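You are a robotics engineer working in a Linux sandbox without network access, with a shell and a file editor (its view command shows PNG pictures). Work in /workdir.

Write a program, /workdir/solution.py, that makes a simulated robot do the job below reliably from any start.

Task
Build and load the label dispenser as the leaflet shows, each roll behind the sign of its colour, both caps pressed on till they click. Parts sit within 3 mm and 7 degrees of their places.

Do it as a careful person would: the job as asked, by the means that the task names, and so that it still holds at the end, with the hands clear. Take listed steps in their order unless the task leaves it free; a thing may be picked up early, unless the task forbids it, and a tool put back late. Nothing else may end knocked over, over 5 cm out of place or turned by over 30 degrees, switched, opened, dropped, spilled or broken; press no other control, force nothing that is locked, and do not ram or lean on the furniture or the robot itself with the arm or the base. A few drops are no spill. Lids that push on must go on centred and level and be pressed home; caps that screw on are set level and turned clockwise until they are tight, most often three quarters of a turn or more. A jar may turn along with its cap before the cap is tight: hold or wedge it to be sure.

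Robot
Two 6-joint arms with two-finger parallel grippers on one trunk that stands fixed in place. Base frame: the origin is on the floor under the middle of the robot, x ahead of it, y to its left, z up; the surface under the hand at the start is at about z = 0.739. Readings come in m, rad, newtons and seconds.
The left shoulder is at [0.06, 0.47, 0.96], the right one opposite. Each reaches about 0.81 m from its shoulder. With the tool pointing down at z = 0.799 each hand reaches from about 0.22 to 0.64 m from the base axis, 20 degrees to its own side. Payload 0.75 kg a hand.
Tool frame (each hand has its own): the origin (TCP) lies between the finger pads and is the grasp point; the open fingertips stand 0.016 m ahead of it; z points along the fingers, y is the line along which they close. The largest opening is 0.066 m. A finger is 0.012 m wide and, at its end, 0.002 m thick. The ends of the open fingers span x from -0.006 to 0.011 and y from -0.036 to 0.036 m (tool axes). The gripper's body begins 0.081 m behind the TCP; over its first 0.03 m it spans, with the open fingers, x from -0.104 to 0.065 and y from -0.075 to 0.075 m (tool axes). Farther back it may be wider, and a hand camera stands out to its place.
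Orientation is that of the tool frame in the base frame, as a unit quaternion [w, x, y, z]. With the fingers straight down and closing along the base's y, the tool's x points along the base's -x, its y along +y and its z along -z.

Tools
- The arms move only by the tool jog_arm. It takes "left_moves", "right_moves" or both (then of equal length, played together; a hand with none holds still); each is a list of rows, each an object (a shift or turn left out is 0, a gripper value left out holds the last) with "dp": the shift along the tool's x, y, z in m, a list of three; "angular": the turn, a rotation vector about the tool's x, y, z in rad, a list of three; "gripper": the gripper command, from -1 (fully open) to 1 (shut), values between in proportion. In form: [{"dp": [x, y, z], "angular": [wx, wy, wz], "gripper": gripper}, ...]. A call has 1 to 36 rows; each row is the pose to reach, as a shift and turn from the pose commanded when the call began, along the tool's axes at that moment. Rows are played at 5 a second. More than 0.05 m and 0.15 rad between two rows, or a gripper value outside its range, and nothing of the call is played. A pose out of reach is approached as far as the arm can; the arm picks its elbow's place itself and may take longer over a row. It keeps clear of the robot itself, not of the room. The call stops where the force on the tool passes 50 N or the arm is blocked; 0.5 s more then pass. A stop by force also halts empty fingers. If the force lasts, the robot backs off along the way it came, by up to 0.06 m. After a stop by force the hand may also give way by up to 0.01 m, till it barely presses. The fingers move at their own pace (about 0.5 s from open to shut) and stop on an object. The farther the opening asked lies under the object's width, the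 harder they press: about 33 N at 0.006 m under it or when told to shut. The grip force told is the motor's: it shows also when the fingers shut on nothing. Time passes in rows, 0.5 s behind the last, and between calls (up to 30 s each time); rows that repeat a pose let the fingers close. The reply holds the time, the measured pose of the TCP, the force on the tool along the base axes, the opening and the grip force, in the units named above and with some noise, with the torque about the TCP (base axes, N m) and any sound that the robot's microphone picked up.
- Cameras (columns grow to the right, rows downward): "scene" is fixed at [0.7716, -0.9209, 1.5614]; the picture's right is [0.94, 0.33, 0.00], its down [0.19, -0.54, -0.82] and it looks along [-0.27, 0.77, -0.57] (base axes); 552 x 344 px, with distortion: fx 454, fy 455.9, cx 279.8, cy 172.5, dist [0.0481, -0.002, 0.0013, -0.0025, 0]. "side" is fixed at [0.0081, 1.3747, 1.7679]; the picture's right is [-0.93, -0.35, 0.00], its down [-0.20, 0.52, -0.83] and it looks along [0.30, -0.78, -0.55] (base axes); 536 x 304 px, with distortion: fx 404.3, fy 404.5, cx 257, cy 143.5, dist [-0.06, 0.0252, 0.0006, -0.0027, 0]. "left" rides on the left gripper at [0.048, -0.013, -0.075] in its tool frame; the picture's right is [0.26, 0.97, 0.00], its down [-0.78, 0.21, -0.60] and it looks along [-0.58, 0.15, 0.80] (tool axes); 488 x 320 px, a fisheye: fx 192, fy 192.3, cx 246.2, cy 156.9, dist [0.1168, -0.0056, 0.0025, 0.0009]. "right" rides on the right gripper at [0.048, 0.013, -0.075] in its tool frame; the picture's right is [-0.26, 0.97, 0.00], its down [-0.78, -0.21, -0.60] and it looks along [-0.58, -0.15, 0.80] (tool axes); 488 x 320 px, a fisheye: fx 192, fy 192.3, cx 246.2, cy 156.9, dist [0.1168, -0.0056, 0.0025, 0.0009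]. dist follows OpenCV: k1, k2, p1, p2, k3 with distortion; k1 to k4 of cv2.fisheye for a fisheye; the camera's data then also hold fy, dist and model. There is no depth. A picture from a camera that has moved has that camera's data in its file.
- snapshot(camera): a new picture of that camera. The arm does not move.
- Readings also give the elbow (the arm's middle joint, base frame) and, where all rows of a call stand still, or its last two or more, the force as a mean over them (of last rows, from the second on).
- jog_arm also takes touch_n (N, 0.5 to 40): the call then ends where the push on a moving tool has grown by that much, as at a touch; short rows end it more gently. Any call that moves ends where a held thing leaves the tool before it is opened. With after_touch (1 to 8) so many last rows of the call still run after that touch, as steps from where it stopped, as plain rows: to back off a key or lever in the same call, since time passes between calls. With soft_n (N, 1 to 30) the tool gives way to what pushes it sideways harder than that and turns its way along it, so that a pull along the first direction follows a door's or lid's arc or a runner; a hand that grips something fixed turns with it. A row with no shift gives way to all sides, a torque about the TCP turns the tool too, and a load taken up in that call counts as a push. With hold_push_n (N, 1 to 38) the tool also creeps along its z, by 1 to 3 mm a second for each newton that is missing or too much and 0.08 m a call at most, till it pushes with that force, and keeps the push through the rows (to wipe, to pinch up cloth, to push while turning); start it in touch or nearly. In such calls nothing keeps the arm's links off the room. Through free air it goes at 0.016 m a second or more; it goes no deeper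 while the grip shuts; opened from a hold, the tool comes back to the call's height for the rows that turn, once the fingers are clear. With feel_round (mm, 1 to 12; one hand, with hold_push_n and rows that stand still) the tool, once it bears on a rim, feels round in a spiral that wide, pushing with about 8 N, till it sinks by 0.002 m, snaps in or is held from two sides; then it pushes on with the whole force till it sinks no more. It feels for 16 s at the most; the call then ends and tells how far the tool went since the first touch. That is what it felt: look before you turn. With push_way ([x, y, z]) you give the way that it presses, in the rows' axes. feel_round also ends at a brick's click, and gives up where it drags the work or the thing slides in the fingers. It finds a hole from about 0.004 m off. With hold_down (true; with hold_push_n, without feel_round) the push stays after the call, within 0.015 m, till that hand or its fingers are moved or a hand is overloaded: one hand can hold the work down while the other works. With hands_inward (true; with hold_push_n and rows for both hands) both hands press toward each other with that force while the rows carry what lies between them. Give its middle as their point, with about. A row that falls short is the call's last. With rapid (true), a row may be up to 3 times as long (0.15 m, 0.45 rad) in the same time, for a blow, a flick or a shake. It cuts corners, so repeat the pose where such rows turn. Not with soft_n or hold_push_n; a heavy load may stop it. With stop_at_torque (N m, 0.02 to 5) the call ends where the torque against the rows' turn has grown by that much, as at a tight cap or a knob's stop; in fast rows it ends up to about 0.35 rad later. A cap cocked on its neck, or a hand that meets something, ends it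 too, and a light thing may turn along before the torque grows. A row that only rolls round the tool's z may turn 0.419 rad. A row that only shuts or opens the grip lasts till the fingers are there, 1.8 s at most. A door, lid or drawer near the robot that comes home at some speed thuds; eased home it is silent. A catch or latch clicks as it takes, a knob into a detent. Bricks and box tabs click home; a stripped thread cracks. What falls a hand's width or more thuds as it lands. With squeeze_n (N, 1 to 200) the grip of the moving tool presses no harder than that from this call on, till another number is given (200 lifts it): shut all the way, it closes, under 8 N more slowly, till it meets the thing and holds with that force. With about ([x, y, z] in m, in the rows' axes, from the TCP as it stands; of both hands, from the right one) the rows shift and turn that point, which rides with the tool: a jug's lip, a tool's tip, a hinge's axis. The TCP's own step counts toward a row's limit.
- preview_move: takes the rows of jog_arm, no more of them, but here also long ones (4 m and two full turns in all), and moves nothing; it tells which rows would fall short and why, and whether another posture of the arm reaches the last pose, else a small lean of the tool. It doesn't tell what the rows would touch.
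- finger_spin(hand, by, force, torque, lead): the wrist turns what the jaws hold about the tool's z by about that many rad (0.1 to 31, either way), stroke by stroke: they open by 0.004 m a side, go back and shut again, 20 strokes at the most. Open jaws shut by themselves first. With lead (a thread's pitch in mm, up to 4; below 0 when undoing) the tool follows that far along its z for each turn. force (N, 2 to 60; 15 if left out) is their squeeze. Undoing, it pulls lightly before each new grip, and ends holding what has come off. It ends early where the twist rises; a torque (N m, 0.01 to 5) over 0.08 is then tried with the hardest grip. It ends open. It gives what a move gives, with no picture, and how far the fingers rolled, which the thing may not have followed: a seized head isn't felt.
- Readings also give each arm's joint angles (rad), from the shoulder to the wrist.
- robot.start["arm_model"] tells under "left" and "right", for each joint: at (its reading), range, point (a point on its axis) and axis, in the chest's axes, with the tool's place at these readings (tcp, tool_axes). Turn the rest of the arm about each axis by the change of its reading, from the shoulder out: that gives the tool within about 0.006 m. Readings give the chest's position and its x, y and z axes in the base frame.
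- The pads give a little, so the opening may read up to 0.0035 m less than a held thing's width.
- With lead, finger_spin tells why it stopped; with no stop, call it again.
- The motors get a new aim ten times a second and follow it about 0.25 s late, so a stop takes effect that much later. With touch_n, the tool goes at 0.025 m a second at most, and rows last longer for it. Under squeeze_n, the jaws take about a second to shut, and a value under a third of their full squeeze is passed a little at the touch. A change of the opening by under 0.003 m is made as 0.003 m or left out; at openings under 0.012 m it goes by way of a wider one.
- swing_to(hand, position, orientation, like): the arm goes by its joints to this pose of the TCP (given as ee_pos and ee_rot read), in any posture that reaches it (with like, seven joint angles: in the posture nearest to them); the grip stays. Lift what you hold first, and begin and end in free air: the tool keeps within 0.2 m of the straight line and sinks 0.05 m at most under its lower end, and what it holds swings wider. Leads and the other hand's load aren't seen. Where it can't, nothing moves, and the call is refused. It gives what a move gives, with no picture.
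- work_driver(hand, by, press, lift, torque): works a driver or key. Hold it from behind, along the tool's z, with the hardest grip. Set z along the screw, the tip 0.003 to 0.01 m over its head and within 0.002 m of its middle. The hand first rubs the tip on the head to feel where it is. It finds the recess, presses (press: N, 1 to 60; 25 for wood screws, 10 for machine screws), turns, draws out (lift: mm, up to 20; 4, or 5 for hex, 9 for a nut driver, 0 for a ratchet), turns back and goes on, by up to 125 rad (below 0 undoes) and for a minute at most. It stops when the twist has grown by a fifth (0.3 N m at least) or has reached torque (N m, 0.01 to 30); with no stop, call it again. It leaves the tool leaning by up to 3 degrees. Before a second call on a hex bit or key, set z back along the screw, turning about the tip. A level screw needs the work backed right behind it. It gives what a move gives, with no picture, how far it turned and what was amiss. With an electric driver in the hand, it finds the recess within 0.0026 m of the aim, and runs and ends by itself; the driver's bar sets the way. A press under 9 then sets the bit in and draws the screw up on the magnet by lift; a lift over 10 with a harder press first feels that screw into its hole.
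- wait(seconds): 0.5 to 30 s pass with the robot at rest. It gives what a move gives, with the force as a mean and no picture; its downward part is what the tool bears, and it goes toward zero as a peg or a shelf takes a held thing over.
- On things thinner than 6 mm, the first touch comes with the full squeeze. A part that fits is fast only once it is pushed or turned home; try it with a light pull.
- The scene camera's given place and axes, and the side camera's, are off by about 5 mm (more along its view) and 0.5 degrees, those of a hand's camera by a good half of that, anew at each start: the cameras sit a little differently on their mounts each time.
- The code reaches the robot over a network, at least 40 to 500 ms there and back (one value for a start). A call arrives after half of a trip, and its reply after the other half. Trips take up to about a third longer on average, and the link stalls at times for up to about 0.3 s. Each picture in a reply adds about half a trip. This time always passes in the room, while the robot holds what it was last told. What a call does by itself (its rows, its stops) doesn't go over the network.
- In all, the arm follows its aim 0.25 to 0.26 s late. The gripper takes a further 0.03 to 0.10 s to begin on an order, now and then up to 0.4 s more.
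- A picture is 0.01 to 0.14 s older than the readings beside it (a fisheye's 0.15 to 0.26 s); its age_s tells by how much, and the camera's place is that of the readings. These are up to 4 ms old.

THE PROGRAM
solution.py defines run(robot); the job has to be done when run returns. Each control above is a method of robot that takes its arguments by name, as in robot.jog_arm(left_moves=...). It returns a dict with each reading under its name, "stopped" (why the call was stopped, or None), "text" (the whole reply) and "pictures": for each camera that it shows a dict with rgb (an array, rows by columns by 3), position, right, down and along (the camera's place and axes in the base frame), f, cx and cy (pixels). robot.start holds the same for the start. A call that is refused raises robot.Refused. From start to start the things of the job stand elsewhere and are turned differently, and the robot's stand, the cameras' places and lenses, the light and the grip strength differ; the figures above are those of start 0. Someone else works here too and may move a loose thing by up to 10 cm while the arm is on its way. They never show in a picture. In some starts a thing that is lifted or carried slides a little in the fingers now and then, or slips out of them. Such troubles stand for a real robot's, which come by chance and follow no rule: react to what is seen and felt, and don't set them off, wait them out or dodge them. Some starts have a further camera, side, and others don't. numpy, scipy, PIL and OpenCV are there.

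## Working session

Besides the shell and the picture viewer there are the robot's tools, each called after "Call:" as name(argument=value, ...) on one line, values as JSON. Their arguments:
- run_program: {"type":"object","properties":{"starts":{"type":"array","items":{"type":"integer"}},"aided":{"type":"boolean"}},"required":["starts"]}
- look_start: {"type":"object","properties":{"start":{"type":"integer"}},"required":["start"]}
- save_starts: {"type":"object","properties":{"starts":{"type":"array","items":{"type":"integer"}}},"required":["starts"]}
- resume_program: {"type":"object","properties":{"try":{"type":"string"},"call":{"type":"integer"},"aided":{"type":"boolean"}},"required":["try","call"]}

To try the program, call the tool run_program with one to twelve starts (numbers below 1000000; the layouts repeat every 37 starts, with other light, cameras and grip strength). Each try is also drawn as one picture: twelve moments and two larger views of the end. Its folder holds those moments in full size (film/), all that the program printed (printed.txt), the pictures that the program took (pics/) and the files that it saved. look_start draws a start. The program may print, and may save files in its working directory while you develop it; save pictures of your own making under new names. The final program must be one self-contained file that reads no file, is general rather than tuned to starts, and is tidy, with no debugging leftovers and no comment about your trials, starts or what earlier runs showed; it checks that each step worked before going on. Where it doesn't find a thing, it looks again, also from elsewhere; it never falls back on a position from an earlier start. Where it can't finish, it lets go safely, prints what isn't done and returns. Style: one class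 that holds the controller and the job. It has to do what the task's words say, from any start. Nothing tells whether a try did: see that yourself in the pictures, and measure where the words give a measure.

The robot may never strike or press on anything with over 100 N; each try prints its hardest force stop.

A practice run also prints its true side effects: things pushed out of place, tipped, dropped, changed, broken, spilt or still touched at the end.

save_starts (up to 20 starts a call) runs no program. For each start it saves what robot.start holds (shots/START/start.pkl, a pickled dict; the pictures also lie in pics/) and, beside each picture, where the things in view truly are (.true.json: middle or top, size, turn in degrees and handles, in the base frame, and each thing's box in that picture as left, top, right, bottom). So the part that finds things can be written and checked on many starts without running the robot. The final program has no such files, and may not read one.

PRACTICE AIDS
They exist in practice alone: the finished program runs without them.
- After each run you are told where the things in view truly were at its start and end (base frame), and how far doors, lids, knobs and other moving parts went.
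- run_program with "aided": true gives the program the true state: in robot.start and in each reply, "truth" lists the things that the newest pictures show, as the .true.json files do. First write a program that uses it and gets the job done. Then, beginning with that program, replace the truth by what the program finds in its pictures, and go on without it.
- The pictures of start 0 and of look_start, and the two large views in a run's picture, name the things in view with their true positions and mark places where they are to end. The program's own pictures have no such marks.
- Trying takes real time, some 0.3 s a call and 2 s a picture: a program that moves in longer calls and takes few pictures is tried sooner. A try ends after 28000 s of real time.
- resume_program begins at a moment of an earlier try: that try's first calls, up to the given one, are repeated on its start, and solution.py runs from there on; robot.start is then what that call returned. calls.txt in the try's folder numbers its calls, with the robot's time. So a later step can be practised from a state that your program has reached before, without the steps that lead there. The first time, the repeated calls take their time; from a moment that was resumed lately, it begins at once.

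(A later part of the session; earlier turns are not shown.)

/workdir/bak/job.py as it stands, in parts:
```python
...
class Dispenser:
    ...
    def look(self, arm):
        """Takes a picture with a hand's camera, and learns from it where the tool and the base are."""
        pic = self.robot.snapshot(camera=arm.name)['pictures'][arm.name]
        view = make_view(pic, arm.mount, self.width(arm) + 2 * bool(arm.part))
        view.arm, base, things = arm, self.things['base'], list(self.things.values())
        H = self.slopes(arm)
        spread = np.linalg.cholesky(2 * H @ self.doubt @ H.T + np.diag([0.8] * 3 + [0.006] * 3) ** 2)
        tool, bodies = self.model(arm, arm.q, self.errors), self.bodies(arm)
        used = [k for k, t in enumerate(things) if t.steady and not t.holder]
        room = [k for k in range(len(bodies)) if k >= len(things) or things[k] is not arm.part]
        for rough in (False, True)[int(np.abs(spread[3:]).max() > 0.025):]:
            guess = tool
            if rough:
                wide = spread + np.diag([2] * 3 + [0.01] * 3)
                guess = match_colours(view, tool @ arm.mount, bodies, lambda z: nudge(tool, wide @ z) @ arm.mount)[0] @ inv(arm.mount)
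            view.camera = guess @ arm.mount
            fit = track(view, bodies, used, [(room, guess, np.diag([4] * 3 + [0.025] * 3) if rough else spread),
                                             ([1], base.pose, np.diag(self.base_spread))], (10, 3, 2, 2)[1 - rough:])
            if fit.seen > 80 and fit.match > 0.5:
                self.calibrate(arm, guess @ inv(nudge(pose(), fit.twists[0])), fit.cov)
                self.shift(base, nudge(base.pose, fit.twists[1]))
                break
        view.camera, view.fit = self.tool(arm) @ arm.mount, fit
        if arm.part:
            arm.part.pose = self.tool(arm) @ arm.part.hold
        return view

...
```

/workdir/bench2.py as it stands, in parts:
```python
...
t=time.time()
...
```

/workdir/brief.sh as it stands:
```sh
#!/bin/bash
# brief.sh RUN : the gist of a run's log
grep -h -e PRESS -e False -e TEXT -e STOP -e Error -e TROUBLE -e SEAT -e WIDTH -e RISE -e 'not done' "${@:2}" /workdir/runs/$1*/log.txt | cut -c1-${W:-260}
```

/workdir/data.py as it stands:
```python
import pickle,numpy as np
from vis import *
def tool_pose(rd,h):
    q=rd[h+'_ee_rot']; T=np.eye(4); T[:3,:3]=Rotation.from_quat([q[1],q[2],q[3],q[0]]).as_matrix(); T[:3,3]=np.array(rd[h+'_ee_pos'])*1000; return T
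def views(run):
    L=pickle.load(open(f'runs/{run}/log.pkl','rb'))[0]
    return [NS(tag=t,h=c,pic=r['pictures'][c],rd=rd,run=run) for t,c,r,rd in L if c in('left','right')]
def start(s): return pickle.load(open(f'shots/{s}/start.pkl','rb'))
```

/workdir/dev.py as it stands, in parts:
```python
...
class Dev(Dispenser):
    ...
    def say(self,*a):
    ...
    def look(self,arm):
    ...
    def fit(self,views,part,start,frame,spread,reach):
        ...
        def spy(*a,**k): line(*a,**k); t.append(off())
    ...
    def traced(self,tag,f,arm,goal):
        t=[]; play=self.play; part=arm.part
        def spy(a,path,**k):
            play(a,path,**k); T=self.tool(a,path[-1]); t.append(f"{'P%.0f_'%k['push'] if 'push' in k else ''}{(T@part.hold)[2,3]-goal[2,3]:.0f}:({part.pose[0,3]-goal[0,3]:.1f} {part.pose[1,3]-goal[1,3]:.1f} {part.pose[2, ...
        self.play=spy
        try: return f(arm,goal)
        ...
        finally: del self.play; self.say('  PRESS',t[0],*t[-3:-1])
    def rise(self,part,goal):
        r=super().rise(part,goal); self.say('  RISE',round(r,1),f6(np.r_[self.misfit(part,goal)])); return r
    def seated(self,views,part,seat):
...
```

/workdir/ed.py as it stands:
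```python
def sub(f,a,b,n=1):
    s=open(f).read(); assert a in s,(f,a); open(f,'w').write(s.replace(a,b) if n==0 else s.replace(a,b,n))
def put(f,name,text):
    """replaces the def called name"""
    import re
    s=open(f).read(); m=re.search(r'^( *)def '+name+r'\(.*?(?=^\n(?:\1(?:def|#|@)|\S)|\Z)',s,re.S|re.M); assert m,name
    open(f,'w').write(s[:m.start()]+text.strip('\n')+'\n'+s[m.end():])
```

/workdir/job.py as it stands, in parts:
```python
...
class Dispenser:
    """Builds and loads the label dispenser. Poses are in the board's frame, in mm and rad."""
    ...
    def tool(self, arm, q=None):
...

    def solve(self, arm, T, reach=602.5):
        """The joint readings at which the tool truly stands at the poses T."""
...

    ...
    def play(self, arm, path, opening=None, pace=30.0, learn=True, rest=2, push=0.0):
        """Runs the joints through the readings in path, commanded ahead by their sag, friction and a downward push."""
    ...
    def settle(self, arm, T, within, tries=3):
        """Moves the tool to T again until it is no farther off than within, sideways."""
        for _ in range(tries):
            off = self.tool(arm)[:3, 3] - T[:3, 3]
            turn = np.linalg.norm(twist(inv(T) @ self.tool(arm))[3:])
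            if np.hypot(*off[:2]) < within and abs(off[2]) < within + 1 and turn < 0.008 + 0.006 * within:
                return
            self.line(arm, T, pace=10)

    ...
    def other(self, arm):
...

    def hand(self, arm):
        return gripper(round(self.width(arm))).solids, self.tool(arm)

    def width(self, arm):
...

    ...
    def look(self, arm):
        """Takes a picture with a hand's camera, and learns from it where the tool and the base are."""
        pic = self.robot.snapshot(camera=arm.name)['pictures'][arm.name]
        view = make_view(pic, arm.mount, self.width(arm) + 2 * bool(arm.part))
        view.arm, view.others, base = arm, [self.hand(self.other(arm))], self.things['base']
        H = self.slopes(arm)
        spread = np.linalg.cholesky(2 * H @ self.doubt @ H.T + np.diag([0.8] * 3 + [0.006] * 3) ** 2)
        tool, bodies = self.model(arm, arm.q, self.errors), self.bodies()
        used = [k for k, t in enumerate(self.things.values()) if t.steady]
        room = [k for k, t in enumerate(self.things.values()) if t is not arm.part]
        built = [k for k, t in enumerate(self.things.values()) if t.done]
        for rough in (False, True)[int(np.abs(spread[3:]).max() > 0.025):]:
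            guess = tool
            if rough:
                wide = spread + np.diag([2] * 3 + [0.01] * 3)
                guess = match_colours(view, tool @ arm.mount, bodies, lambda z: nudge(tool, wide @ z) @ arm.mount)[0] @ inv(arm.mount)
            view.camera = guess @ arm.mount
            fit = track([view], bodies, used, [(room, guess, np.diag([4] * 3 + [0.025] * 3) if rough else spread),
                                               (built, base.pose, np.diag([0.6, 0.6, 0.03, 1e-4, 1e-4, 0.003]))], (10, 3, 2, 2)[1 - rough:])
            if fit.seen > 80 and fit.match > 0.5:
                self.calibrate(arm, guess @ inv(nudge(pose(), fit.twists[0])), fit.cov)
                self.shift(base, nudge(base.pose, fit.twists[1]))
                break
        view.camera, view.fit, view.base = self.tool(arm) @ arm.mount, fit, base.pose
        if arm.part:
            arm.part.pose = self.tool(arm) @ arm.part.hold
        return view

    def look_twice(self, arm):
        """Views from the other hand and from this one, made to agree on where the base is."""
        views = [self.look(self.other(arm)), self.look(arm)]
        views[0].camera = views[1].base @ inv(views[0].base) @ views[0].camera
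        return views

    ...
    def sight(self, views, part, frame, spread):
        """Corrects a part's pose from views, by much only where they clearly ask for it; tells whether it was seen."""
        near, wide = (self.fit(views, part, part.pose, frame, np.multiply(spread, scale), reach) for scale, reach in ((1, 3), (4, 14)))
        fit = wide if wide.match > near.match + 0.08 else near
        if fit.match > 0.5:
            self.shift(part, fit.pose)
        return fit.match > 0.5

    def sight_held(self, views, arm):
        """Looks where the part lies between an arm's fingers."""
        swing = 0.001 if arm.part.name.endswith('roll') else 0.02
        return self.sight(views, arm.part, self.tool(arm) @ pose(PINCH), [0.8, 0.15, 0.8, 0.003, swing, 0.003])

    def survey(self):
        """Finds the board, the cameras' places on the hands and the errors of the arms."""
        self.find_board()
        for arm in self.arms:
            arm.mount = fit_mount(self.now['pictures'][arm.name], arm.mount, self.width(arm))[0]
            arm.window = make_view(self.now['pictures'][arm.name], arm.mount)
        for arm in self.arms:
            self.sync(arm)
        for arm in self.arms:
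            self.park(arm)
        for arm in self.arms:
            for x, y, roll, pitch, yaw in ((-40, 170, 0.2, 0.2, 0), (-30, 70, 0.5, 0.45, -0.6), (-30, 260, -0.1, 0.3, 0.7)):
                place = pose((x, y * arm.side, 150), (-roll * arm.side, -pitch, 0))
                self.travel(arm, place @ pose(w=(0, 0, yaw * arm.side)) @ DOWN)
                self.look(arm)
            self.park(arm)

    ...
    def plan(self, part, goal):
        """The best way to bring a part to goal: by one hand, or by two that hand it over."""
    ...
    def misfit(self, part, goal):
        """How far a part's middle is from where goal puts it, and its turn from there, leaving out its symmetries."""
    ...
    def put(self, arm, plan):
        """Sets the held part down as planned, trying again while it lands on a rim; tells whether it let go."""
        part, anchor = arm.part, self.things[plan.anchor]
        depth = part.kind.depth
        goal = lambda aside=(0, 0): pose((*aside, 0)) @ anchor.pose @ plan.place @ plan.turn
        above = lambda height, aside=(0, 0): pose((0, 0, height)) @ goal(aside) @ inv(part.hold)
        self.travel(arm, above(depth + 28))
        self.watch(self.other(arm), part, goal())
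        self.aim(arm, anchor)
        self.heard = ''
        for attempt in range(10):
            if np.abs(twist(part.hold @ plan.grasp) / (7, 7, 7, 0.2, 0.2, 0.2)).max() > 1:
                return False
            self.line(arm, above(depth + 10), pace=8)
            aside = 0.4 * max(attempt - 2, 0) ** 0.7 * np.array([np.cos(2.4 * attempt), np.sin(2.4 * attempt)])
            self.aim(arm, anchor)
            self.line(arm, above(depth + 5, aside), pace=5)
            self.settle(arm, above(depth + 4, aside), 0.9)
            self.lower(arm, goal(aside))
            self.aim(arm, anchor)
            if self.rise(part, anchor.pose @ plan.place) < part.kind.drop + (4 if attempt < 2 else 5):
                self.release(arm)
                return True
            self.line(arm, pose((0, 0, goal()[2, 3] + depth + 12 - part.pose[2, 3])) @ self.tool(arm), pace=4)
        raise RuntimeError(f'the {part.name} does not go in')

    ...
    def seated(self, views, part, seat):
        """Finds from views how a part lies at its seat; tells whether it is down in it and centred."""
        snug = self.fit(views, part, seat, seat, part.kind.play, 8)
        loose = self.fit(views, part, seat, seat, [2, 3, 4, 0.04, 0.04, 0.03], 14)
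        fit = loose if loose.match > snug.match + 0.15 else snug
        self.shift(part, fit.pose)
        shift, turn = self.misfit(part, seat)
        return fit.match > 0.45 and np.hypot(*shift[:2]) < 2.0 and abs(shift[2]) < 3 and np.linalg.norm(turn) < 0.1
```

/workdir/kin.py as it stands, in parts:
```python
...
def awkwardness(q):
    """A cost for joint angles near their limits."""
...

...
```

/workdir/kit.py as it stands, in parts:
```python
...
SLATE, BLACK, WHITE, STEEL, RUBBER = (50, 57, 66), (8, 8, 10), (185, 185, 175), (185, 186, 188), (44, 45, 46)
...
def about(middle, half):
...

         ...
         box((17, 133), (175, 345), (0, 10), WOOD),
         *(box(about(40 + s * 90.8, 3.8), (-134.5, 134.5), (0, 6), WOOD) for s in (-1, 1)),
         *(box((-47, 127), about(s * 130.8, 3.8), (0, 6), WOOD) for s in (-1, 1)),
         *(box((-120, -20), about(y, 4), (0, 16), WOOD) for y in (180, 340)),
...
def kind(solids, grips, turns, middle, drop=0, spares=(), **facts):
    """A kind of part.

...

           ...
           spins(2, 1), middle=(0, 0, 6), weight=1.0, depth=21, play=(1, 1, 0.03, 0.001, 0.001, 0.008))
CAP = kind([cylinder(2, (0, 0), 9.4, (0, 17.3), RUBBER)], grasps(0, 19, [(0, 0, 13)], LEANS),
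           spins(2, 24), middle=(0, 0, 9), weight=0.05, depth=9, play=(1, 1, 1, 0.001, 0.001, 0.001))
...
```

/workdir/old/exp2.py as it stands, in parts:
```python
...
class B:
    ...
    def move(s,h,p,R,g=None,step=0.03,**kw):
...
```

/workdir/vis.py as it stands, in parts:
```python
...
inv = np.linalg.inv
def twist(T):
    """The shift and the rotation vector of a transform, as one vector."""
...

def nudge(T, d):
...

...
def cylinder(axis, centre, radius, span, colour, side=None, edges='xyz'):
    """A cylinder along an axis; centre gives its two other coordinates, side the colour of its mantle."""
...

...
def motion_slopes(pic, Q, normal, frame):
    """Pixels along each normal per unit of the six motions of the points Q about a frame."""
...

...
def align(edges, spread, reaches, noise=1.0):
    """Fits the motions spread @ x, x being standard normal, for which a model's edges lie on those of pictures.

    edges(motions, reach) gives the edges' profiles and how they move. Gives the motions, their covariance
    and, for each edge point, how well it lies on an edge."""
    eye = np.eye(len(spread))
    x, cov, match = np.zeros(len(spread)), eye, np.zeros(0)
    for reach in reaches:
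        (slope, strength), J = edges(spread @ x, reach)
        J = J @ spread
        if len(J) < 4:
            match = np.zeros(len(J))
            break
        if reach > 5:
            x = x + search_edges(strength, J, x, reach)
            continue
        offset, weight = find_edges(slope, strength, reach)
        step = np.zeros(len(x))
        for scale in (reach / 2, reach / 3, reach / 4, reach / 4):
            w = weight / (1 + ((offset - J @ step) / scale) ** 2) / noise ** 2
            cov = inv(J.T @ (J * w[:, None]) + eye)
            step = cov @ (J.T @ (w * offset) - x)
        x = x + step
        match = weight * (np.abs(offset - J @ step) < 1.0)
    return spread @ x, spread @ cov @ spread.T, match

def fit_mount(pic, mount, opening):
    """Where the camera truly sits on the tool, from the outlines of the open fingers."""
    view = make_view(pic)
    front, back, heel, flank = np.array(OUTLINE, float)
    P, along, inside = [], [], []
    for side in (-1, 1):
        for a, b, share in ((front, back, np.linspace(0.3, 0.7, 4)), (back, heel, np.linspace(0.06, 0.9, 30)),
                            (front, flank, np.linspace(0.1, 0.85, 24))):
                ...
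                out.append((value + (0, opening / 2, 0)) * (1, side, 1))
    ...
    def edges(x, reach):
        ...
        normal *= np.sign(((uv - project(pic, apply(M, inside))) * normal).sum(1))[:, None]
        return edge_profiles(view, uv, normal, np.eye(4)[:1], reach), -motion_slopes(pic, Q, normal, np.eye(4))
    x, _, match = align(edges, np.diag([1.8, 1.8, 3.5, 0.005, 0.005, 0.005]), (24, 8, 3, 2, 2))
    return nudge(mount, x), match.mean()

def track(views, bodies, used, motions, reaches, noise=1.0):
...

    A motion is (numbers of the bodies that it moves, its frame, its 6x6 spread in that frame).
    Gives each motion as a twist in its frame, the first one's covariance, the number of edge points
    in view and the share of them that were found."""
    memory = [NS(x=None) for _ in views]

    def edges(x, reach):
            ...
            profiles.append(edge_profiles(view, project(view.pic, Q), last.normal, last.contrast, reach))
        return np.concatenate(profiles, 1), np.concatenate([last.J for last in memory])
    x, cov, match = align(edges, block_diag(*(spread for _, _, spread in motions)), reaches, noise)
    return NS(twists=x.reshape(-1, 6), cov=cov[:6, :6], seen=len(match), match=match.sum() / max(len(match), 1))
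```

```bash
cd /workdir && python - <<'E'
from ed import *
sub('kit.py',"[cylinder(2, (0, 0), 9.4, (0, 17.3), RUBBER)], grasps","[cylinder(2, (0, 0), 9.4, (0, 16), (27, 28, 29), RUBBER), cylinder(2, (0, 0), 7.3, (16, 18), (27, 28, 29), RUBBER)],\n           grasps")
sub('kit.py',"about(40 + s * 90.8, 3.8), (-134.5, 134.5)","about(40 + s * 90.7, 3.6), (-134.3, 134.3)")
sub('kit.py',"about(s * 130.8, 3.8)","about(s * 130.7, 3.6)")
sub('job.py',"nudge(base.pose, fit.twists[1])","nudge(base.pose, fit.twists[1] / 2)")
sub('job.py',"np.diag([0.6, 0.6, 0.03, 1e-4, 1e-4, 0.003])","np.diag([0.4, 0.4, 0.03, 1e-4, 1e-4, 0.003])")
sub('job.py',"wide.match > near.match + 0.08","wide.match > near.match + 0.05 + 0.7 / np.sqrt(wide.seen + 1)")
sub('job.py',"arm.part.name.endswith('roll')","arm.part.name.endswith(('roll', 'cap'))")
sub('job.py',"abs(off[2]) < within + 1","abs(off[2]) < within + 1.5")
put('job.py','look_twice','''
    def look_twice(self, arm):
        return [self.look(self.other(arm)), self.look(arm)]
''')
sub('job.py',"view.camera, view.fit, view.base = self.tool(arm) @ arm.mount, fit, base.pose","view.camera, view.fit = self.tool(arm) @ arm.mount, fit")
sub('vis.py',"""    return NS(twists=x.reshape(-1, 6), cov=cov[:6, :6], seen=len(match), match=match.sum() / max(len(match), 1))""",
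"""    contrast = np.concatenate([last.contrast for last in memory])
    plain = np.clip(np.linalg.norm(contrast[:, :3], axis=1) - contrast[:, 3] / 2, 0.1, 0.8)
    return NS(twists=x.reshape(-1, 6), cov=cov[:6, :6], seen=len(match), match=match @ plain / max(plain.sum(), 1))""")
put('job.py','rise','''
    def sunk(self, part, seat, slack):
        """Whether a part stands in its seat, its higher end no more than slack above it."""
        shift, turn = self.misfit(part, seat)
        return shift[2] + np.abs(turn[[1, 0]]) @ part.solids[0].hi[:2] < slack and np.hypot(*shift[:2]) < 5
''')
sub('job.py',"self.rise(part, anchor.pose @ plan.place) < part.kind.drop + (4 if attempt < 2 else 5):","self.sunk(part, anchor.pose @ plan.place, part.kind.drop + (4 if attempt < 2 else 5)):")
sub('job.py',"""            if np.abs(twist(part.hold @ plan.grasp) / (7, 7, 7, 0.2, 0.2, 0.2)).max() > 1:
                return False
""","""            slip = np.abs(twist(part.hold @ plan.grasp) / (6, 6, 6, 0.15, 0.15, 0.15)).max()
            if slip > (1 if awkwardness(self.solve(arm, above(depth), np.inf)) < np.inf else 0.1):
                return False
""")
sub('job.py',"np.hypot(*shift[:2]) < 2.0 and abs(shift[2]) < 3 and np.linalg.norm(turn) < 0.1","np.abs(shift / (4, 2 if 'roll' in part.name else 4, 3.5)).max() < 1 and np.linalg.norm(turn) < 0.1")
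sub('dev.py',"""    def rise(self,part,goal):
        r=super().rise(part,goal); self.say('  RISE',round(r,1),""","""    def sunk(self,part,goal,slack):
        r=super().sunk(part,goal,slack); self.say('  SUNK',r,""")
E
sed -i 's/ -e RISE//' brief.sh
```

```text
(no output)
```

Call:
resume_program(try="014_start3", call=262, aided=true)

```text
start 3: the program ran to its end; ended at 702 s after 72 calls; force stops 0; side effects: none; picture: runs/016_start3/film.png
truly, at the start (base frame, m): divider plate middle [0.493, 0.258, 0.783], turned -94.0 degrees; divider plate middle [0.49, 0.214, 0.783], turned -94.0 degrees; divider plate middle [0.486, 0.169, 0.783], turned -94.0 degrees; divider plate middle [0.483, 0.124, 0.783], turned -94.0 degrees; roller middle [0.315, 0.204, 0.772], turned -94.0 degrees; roller middle [0.371, 0.2, 0.772], turned -94.0 degrees; sticker roll middle [0.46, -0.333, 0.791], turned -94.0 degrees; lane sign middle [0.35, -0.401, 0.773], turned -94.0 degrees; sticker roll middle [0.454, -0.418, 0.791], turned -94.0 degrees; lane sign middle [0.361, -0.251, 0.773], turned -94.0 degrees; sticker roll middle [0.466, -0.248, 0.791], turned -94.0 degrees; lane sign middle [0.356, -0.326, 0.773], turned -94.0 degrees; guide bar middle [0.29, -0.055, 0.77], turned -94.0 degrees; push cap middle [0.28, -0.255, 0.765], turned -94.0 degrees; push cap middle [0.275, -0.325, 0.765], turned -94.0 degrees; dispenser base middle [0.434, -0.066, 0.78], turned -94.0 degrees
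truly, at the end (base frame, m): divider plate middle [0.465, 0.022, 0.789], turned -94.0 degrees; divider plate middle [0.461, -0.038, 0.789], turned -94.0 degrees; divider plate middle [0.456, -0.098, 0.789], turned 86.0 degrees; divider plate middle [0.452, -0.157, 0.789], turned 86.0 degrees; roller middle [0.485, -0.068, 0.807], turned -94.0 degrees; roller middle [0.433, -0.063, 0.807], turned -94.0 degrees; sticker roll middle [0.46, -0.333, 0.791], turned -94.0 degrees; lane sign middle [0.35, -0.401, 0.773], turned -94.0 degrees; sticker roll middle [0.454, -0.418, 0.791], turned -94.0 degrees; lane sign middle [0.361, -0.251, 0.773], turned -94.0 degrees; sticker roll middle [0.466, -0.248, 0.791], turned -94.0 degrees; lane sign middle [0.356, -0.326, 0.773], turned -94.0 degrees; guide bar middle [0.371, -0.061, 0.79], turned -94.0 degrees; push cap middle [0.377, 0.036, 0.806], turned 44.0 degrees; push cap middle [0.364, -0.159, 0.806], turned 101.0 degrees; dispenser base middle [0.434, -0.066, 0.78], turned -94.0 degrees
wall 152 cpu 15 ['yellow roll', 'red roll', 'green roll', 'red sign', 'yellow sign', 'green sign']
```

```bash
cd /workdir && grep -v -e ' look ' -e settle runs/016_start3/log.txt | cut -c1-200
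```

```text
262 plan left cap 3.0s cost 3.7 right at [ 0.  0. 13.] dir [ 0. -5.] cam 79
266     sight left cap True 34 1.00 [-0.2 -0.2 0.0 | -0 0 0] 34 1.00 [-0.2 -0.3 0.1 | -0 0 0] at [-100.2 -200.2 0.0 | -0 0 0]
268     sight left cap True 37 1.00 [-0.1 0.1 0.0 | -0 0 0] 37 1.00 [-0.1 0.0 0.2 | -0 0 0] at [-100.3 -200.2 0.0 | -0 0 0]
272     sight left cap True 21 1.00 [-0.2 0.0 -0.2 | -0 0 -0] 21 1.00 [-0.1 0.0 -0.3 | -1 0 -0] at [-100.0 -200.1 24.8 | -5 -4 -4]
272   TOOK left cap w 18.2 slip [0.0 0.0 -0.3 | 6 -0 0]
272 plan left cap 0.0s cost 2.4 right at [ 0.  -0.1 12.7] dir [ 0.2 -4.9] cam 79
278     sight left cap True 33 1.00 [-0.0 0.0 0.1 | -0 -0 -0] 33 1.00 [-0.1 -0.0 0.1 | -0 -0 -0] at [-24.8 96.8 74.5 | -2 5 2350]
281     sight left cap True 28 1.00 [-0.1 -0.0 0.2 | 0 0 0] 28 1.00 [-0.2 -0.1 0.4 | 1 0 0] at [-25.6 96.3 57.0 | 0 9 2359]
289   LOWER 8:(0.4 -0.4 6.7 F2) 4:(0.3 0.2 3.7 F3) 1:(0.4 0.5 2.0 F5) 0:(0.4 0.5 2.0 F4)  3 -2 1]
291     sight left cap True 32 1.00 [-0.0 0.0 -0.0 | 0 0 -0] 32 1.00 [-0.0 0.0 0.0 | 0 0 0] at [-24.2 98.1 41.7 | -0 -4 2358]
291   SUNK True [0.3 0.4 1.8 | 4 -1 0]
296   SEAT left cap True 72 0.89 [-0.4 -0.3 0.7 | 0 0 0] 72 0.89 [-0.4 -0.2 0.7 | 10 1 -0]
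296 TROUBLE IndexError('list index out of range') Traceback (most recent call last):
  File "/workdir/dev.py", line 69, in press
    try: return super().press(part)
                ~~~~~~~~~~~~~^^^^^^
  File "/workdir/job.py", line 499, in press
    self.park(self.other(arm))
    ~~~~~~~~~^^^^^^^^^^^^^^^^^
  File "/workdir/job.py", line 169, in park
    self.travel(arm, spot)
    ~~~~~~~~~~~^^^^^^^^^^^
  File "/workdir/job.py", line 164, in travel
    self.play(arm, best[1], opening, rest=3)
    ~~~~~~~~~^^^^^^^^^^^^^^^^^^^^^^^^^^^^^^^
TypeError: Dev.press.<locals>.spy() takes 2 positional arguments but 3 were given

During handling of the above exception, another exception occurred:

Traceback (most recent call last):
  File "solution.py", line 10, in run
    if not p.done: d.advance(p)
                   ~~~~~~~~~^^^
  File "/workdir/dev.py", line 81, in advance
    self.save(); super().advance(part)
                 ~~~~~~~~~~~~~~~^^^^^^
  File "/workdir/job.py", line 563, in advance
    part.done = 'snap' in self.heard or self.press(part) or self.press(part)
                                        ~~~~~~~~~~^^^^^^
  File "/workdir/dev.py", line 70, in press
    finally: del self.play; self.say('  PRESS',t[0],*t[-3:-1])
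                                               ~^^^
IndexError: list index out of range

297 plan right cap 2.4s cost 2.4 right at [ 0.  0. 13.] dir [0. 0.] cam 75
301     sight right cap True 36 1.00 [-0.1 -0.2 0.0 | -0 -0 -0] 36 1.00 [-0.2 -0.2 0.2 | -1 -0 -0] at [-100.1 -270.2 0.0 | -0 -0 -0]
305     sight right cap True 38 1.00 [0.0 -0.0 0.0 | -0 0 -0] 38 1.00 [-0.1 -0.1 0.2 | -0 0 -0] at [-100.1 -270.2 0.0 | -0 0 -0]
309     sight right cap True 22 0.91 [0.2 0.0 -0.2 | -0 0 -0] 22 0.91 [0.4 0.1 -0.5 | -1 0 -0] at [-99.4 -268.8 25.7 | -1 -0 -2]
309   TOOK right cap w 17.6 slip [0.1 0.2 -0.2 | -1 0 -0]
309 plan right cap 0.0s cost 1.2 right at [ 0.1  0.2 12.8] dir [ 0.  -0.1] cam 75
315     sight right cap True 38 0.88 [0.2 0.0 -0.3 | -0 0 0] 38 0.86 [0.3 0.1 -0.5 | -1 0 0] at [-26.1 -98.4 77.6 | 1 -3 -2877]
318     sight right cap True 34 0.86 [0.0 0.0 -0.0 | -0 0 0] 34 0.89 [0.1 0.1 -0.2 | 0 0 0] at [-25.6 -98.3 59.3 | -2 -3 -2875]
325   LOWER 8:(0.3 0.1 8.0 F3) 4:(0.2 0.1 5.1 F4) 1:(0.3 0.1 2.0 F5) 0:(0.6 0.7 1.9 F8)  1 -2 4]
327     sight right cap True 31 0.97 [-0.1 0.0 0.2 | -0 0 0] 31 0.97 [-0.1 0.0 0.3 | 0 0 0] at [-23.8 -97.8 42.0 | 3 1 -2875]
327   SUNK True [0.8 0.2 1.9 | 2 -2 0]
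332   SEAT right cap True 71 0.86 [0.1 -0.0 1.0 | -0 0 0] 71 0.90 [0.1 0.0 1.2 | -7 3 0]
332 TROUBLE IndexError('list index out of range') Traceback (most recent call last):
  File "/workdir/dev.py", line 69, in press
    try: return super().press(part)
                ~~~~~~~~~~~~~^^^^^^
  File "/workdir/job.py", line 499, in press
    self.park(self.other(arm))
    ~~~~~~~~~^^^^^^^^^^^^^^^^^
  File "/workdir/job.py", line 169, in park
    self.travel(arm, spot)
    ~~~~~~~~~~~^^^^^^^^^^^
  File "/workdir/job.py", line 164, in travel
    self.play(arm, best[1], opening, rest=3)
    ~~~~~~~~~^^^^^^^^^^^^^^^^^^^^^^^^^^^^^^^
TypeError: Dev.press.<locals>.spy() takes 2 positional arguments but 3 were given

During handling of the above exception, another exception occurred:

Traceback (most recent call last):
  File "solution.py", line 10, in run
    if not p.done: d.advance(p)
                   ~~~~~~~~~^^^
  File "/workdir/dev.py", line 81, in advance
    self.save(); super().advance(part)
                 ~~~~~~~~~~~~~~~^^^^^^
  File "/workdir/job.py", line 563, in advance
    part.done = 'snap' in self.heard or self.press(part) or self.press(part)
                                        ~~~~~~~~~~^^^^^^
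  File "/workdir/dev.py", line 70, in press
    finally: del self.play; self.say('  PRESS',t[0],*t[-3:-1])
                                               ~^^^
IndexError: list index out of range
```

```bash
cd /workdir && python - <<'E'
from ed import *
sub('dev.py',"""        def spy(a,path,**k):
            play(a,path,**k)
            if""","""        def spy(a,path,*r,**k):
            play(a,path,*r,**k)
            if""")
sub('dev.py',"t[0],*t[-3:-1]","*t[:1],*t[-3:-1]")
sub('vis.py',"""    edges(motions, reach) gives the edges' profiles and how they move. Gives the motions, their covariance
    and, for each edge point, how well it lies on an edge.\"\"\"
    eye = np.eye(len(spread))
    x, cov, match = np.zeros(len(spread)), eye, np.zeros(0)""","""    edges(motions, reach) gives the edge points' profiles, how they move and how plainly they should show.
    Gives the motions, their covariance, the number of edge points and the share of them that were found.\"\"\"
    eye = np.eye(len(spread))
    x, cov = np.zeros(len(spread)), eye""")
sub('vis.py',"(slope, strength), J = edges","(slope, strength), J, plain = edges")
sub('vis.py',"match = np.zeros(len(J))","match = 0.0")
sub('vis.py',"w = weight / (1 + ((offset","w = weight * np.sqrt(plain) / (1 + ((offset")
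sub('vis.py',"""        match = weight * (np.abs(offset - J @ step) < 1.0)
    return spread @ x, spread @ cov @ spread.T, match""","""        match = np.average(weight * (np.abs(offset - J @ step) < 1.0), weights=plain)
    return NS(twists=(spread @ x).reshape(-1, 6), cov=spread @ cov @ spread.T, seen=len(J), match=match)""")
sub('vis.py',"-motion_slopes(pic, Q, normal, np.eye(4))\n    x, _, match = align(","-motion_slopes(pic, Q, normal, np.eye(4)), np.ones(len(P))\n    fit = align(")
sub('vis.py',"return nudge(mount, x), match.mean()","return nudge(mount, fit.twists[0])")
sub('job.py',"self.width(arm))[0]\n","self.width(arm))\n")
sub('job.py',"fit.cov)","fit.cov[:6, :6])")
s=open('vis.py').read(); a=s.index("        return np.concatenate(profiles, 1), np.concatenate([last.J")
open('vis.py','w').write(s[:a]+'''        contrast = np.concatenate([last.contrast for last in memory])
        plain = np.clip(1.25 * np.linalg.norm(contrast[:, :3], axis=1) - 0.6 * contrast[:, 3], 0.12, 1)
        return np.concatenate(profiles, 1), np.concatenate([last.J for last in memory]), plain
    return align(edges, block_diag(*(spread for _, _, spread in motions)), reaches, noise)
''')
sub('vis.py',""" in that frame).
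    Gives each motion as a twist in its frame, the first one's covariance, the number of edge points
    in view and the share of them that were found.\"\"\"""",""" in that frame).\"\"\"""")
E
export OMP_NUM_THREADS=1; M=1 BS=0.4 python bench2.py 014_start3 014_start19; python - <<'E'
import sys; sys.path.insert(0,'/workdir')
from job import *
from data import start
import importlib.util
sp=importlib.util.spec_from_file_location('old','/workdir/bak/vis.py'); old=importlib.util.module_from_spec(sp); sp.loader.exec_module(old)
np.set_printoptions(suppress=True,precision=2)
D=[]
for s in range(37):
    st=start(s); d=Dispenser(NS(start=st))
    for a in d.arms: D.append(twist(inv(old.fit_mount(st['pictures'][a.name],a.mount,d.width(a))[0])@fit_mount(st['pictures'][a.name],a.mount,d.width(a)))*(1,1,1,1e3,1e3,1e3))
print(np.mean(D,0),np.abs(D).max(0))
E
```

```text
014_start3 25 med [-0. -0. -0.] sd [0.33 0.18 0.08] max [1.1 0.4 0.3] match 0.7 0.85 worst [ 77.  89. 107.]
014_start19 49 med [0. 0. 0.] sd [0.29 0.15 0.08] max [1.3 0.5 0.2] match 0.0 0.86 worst [218. 137.  74.]
2.402769088745117
[-0.    0.    0.    0.02  0.01 -0.01] [0.04 0.04 0.04 0.49 0.31 0.24]
```

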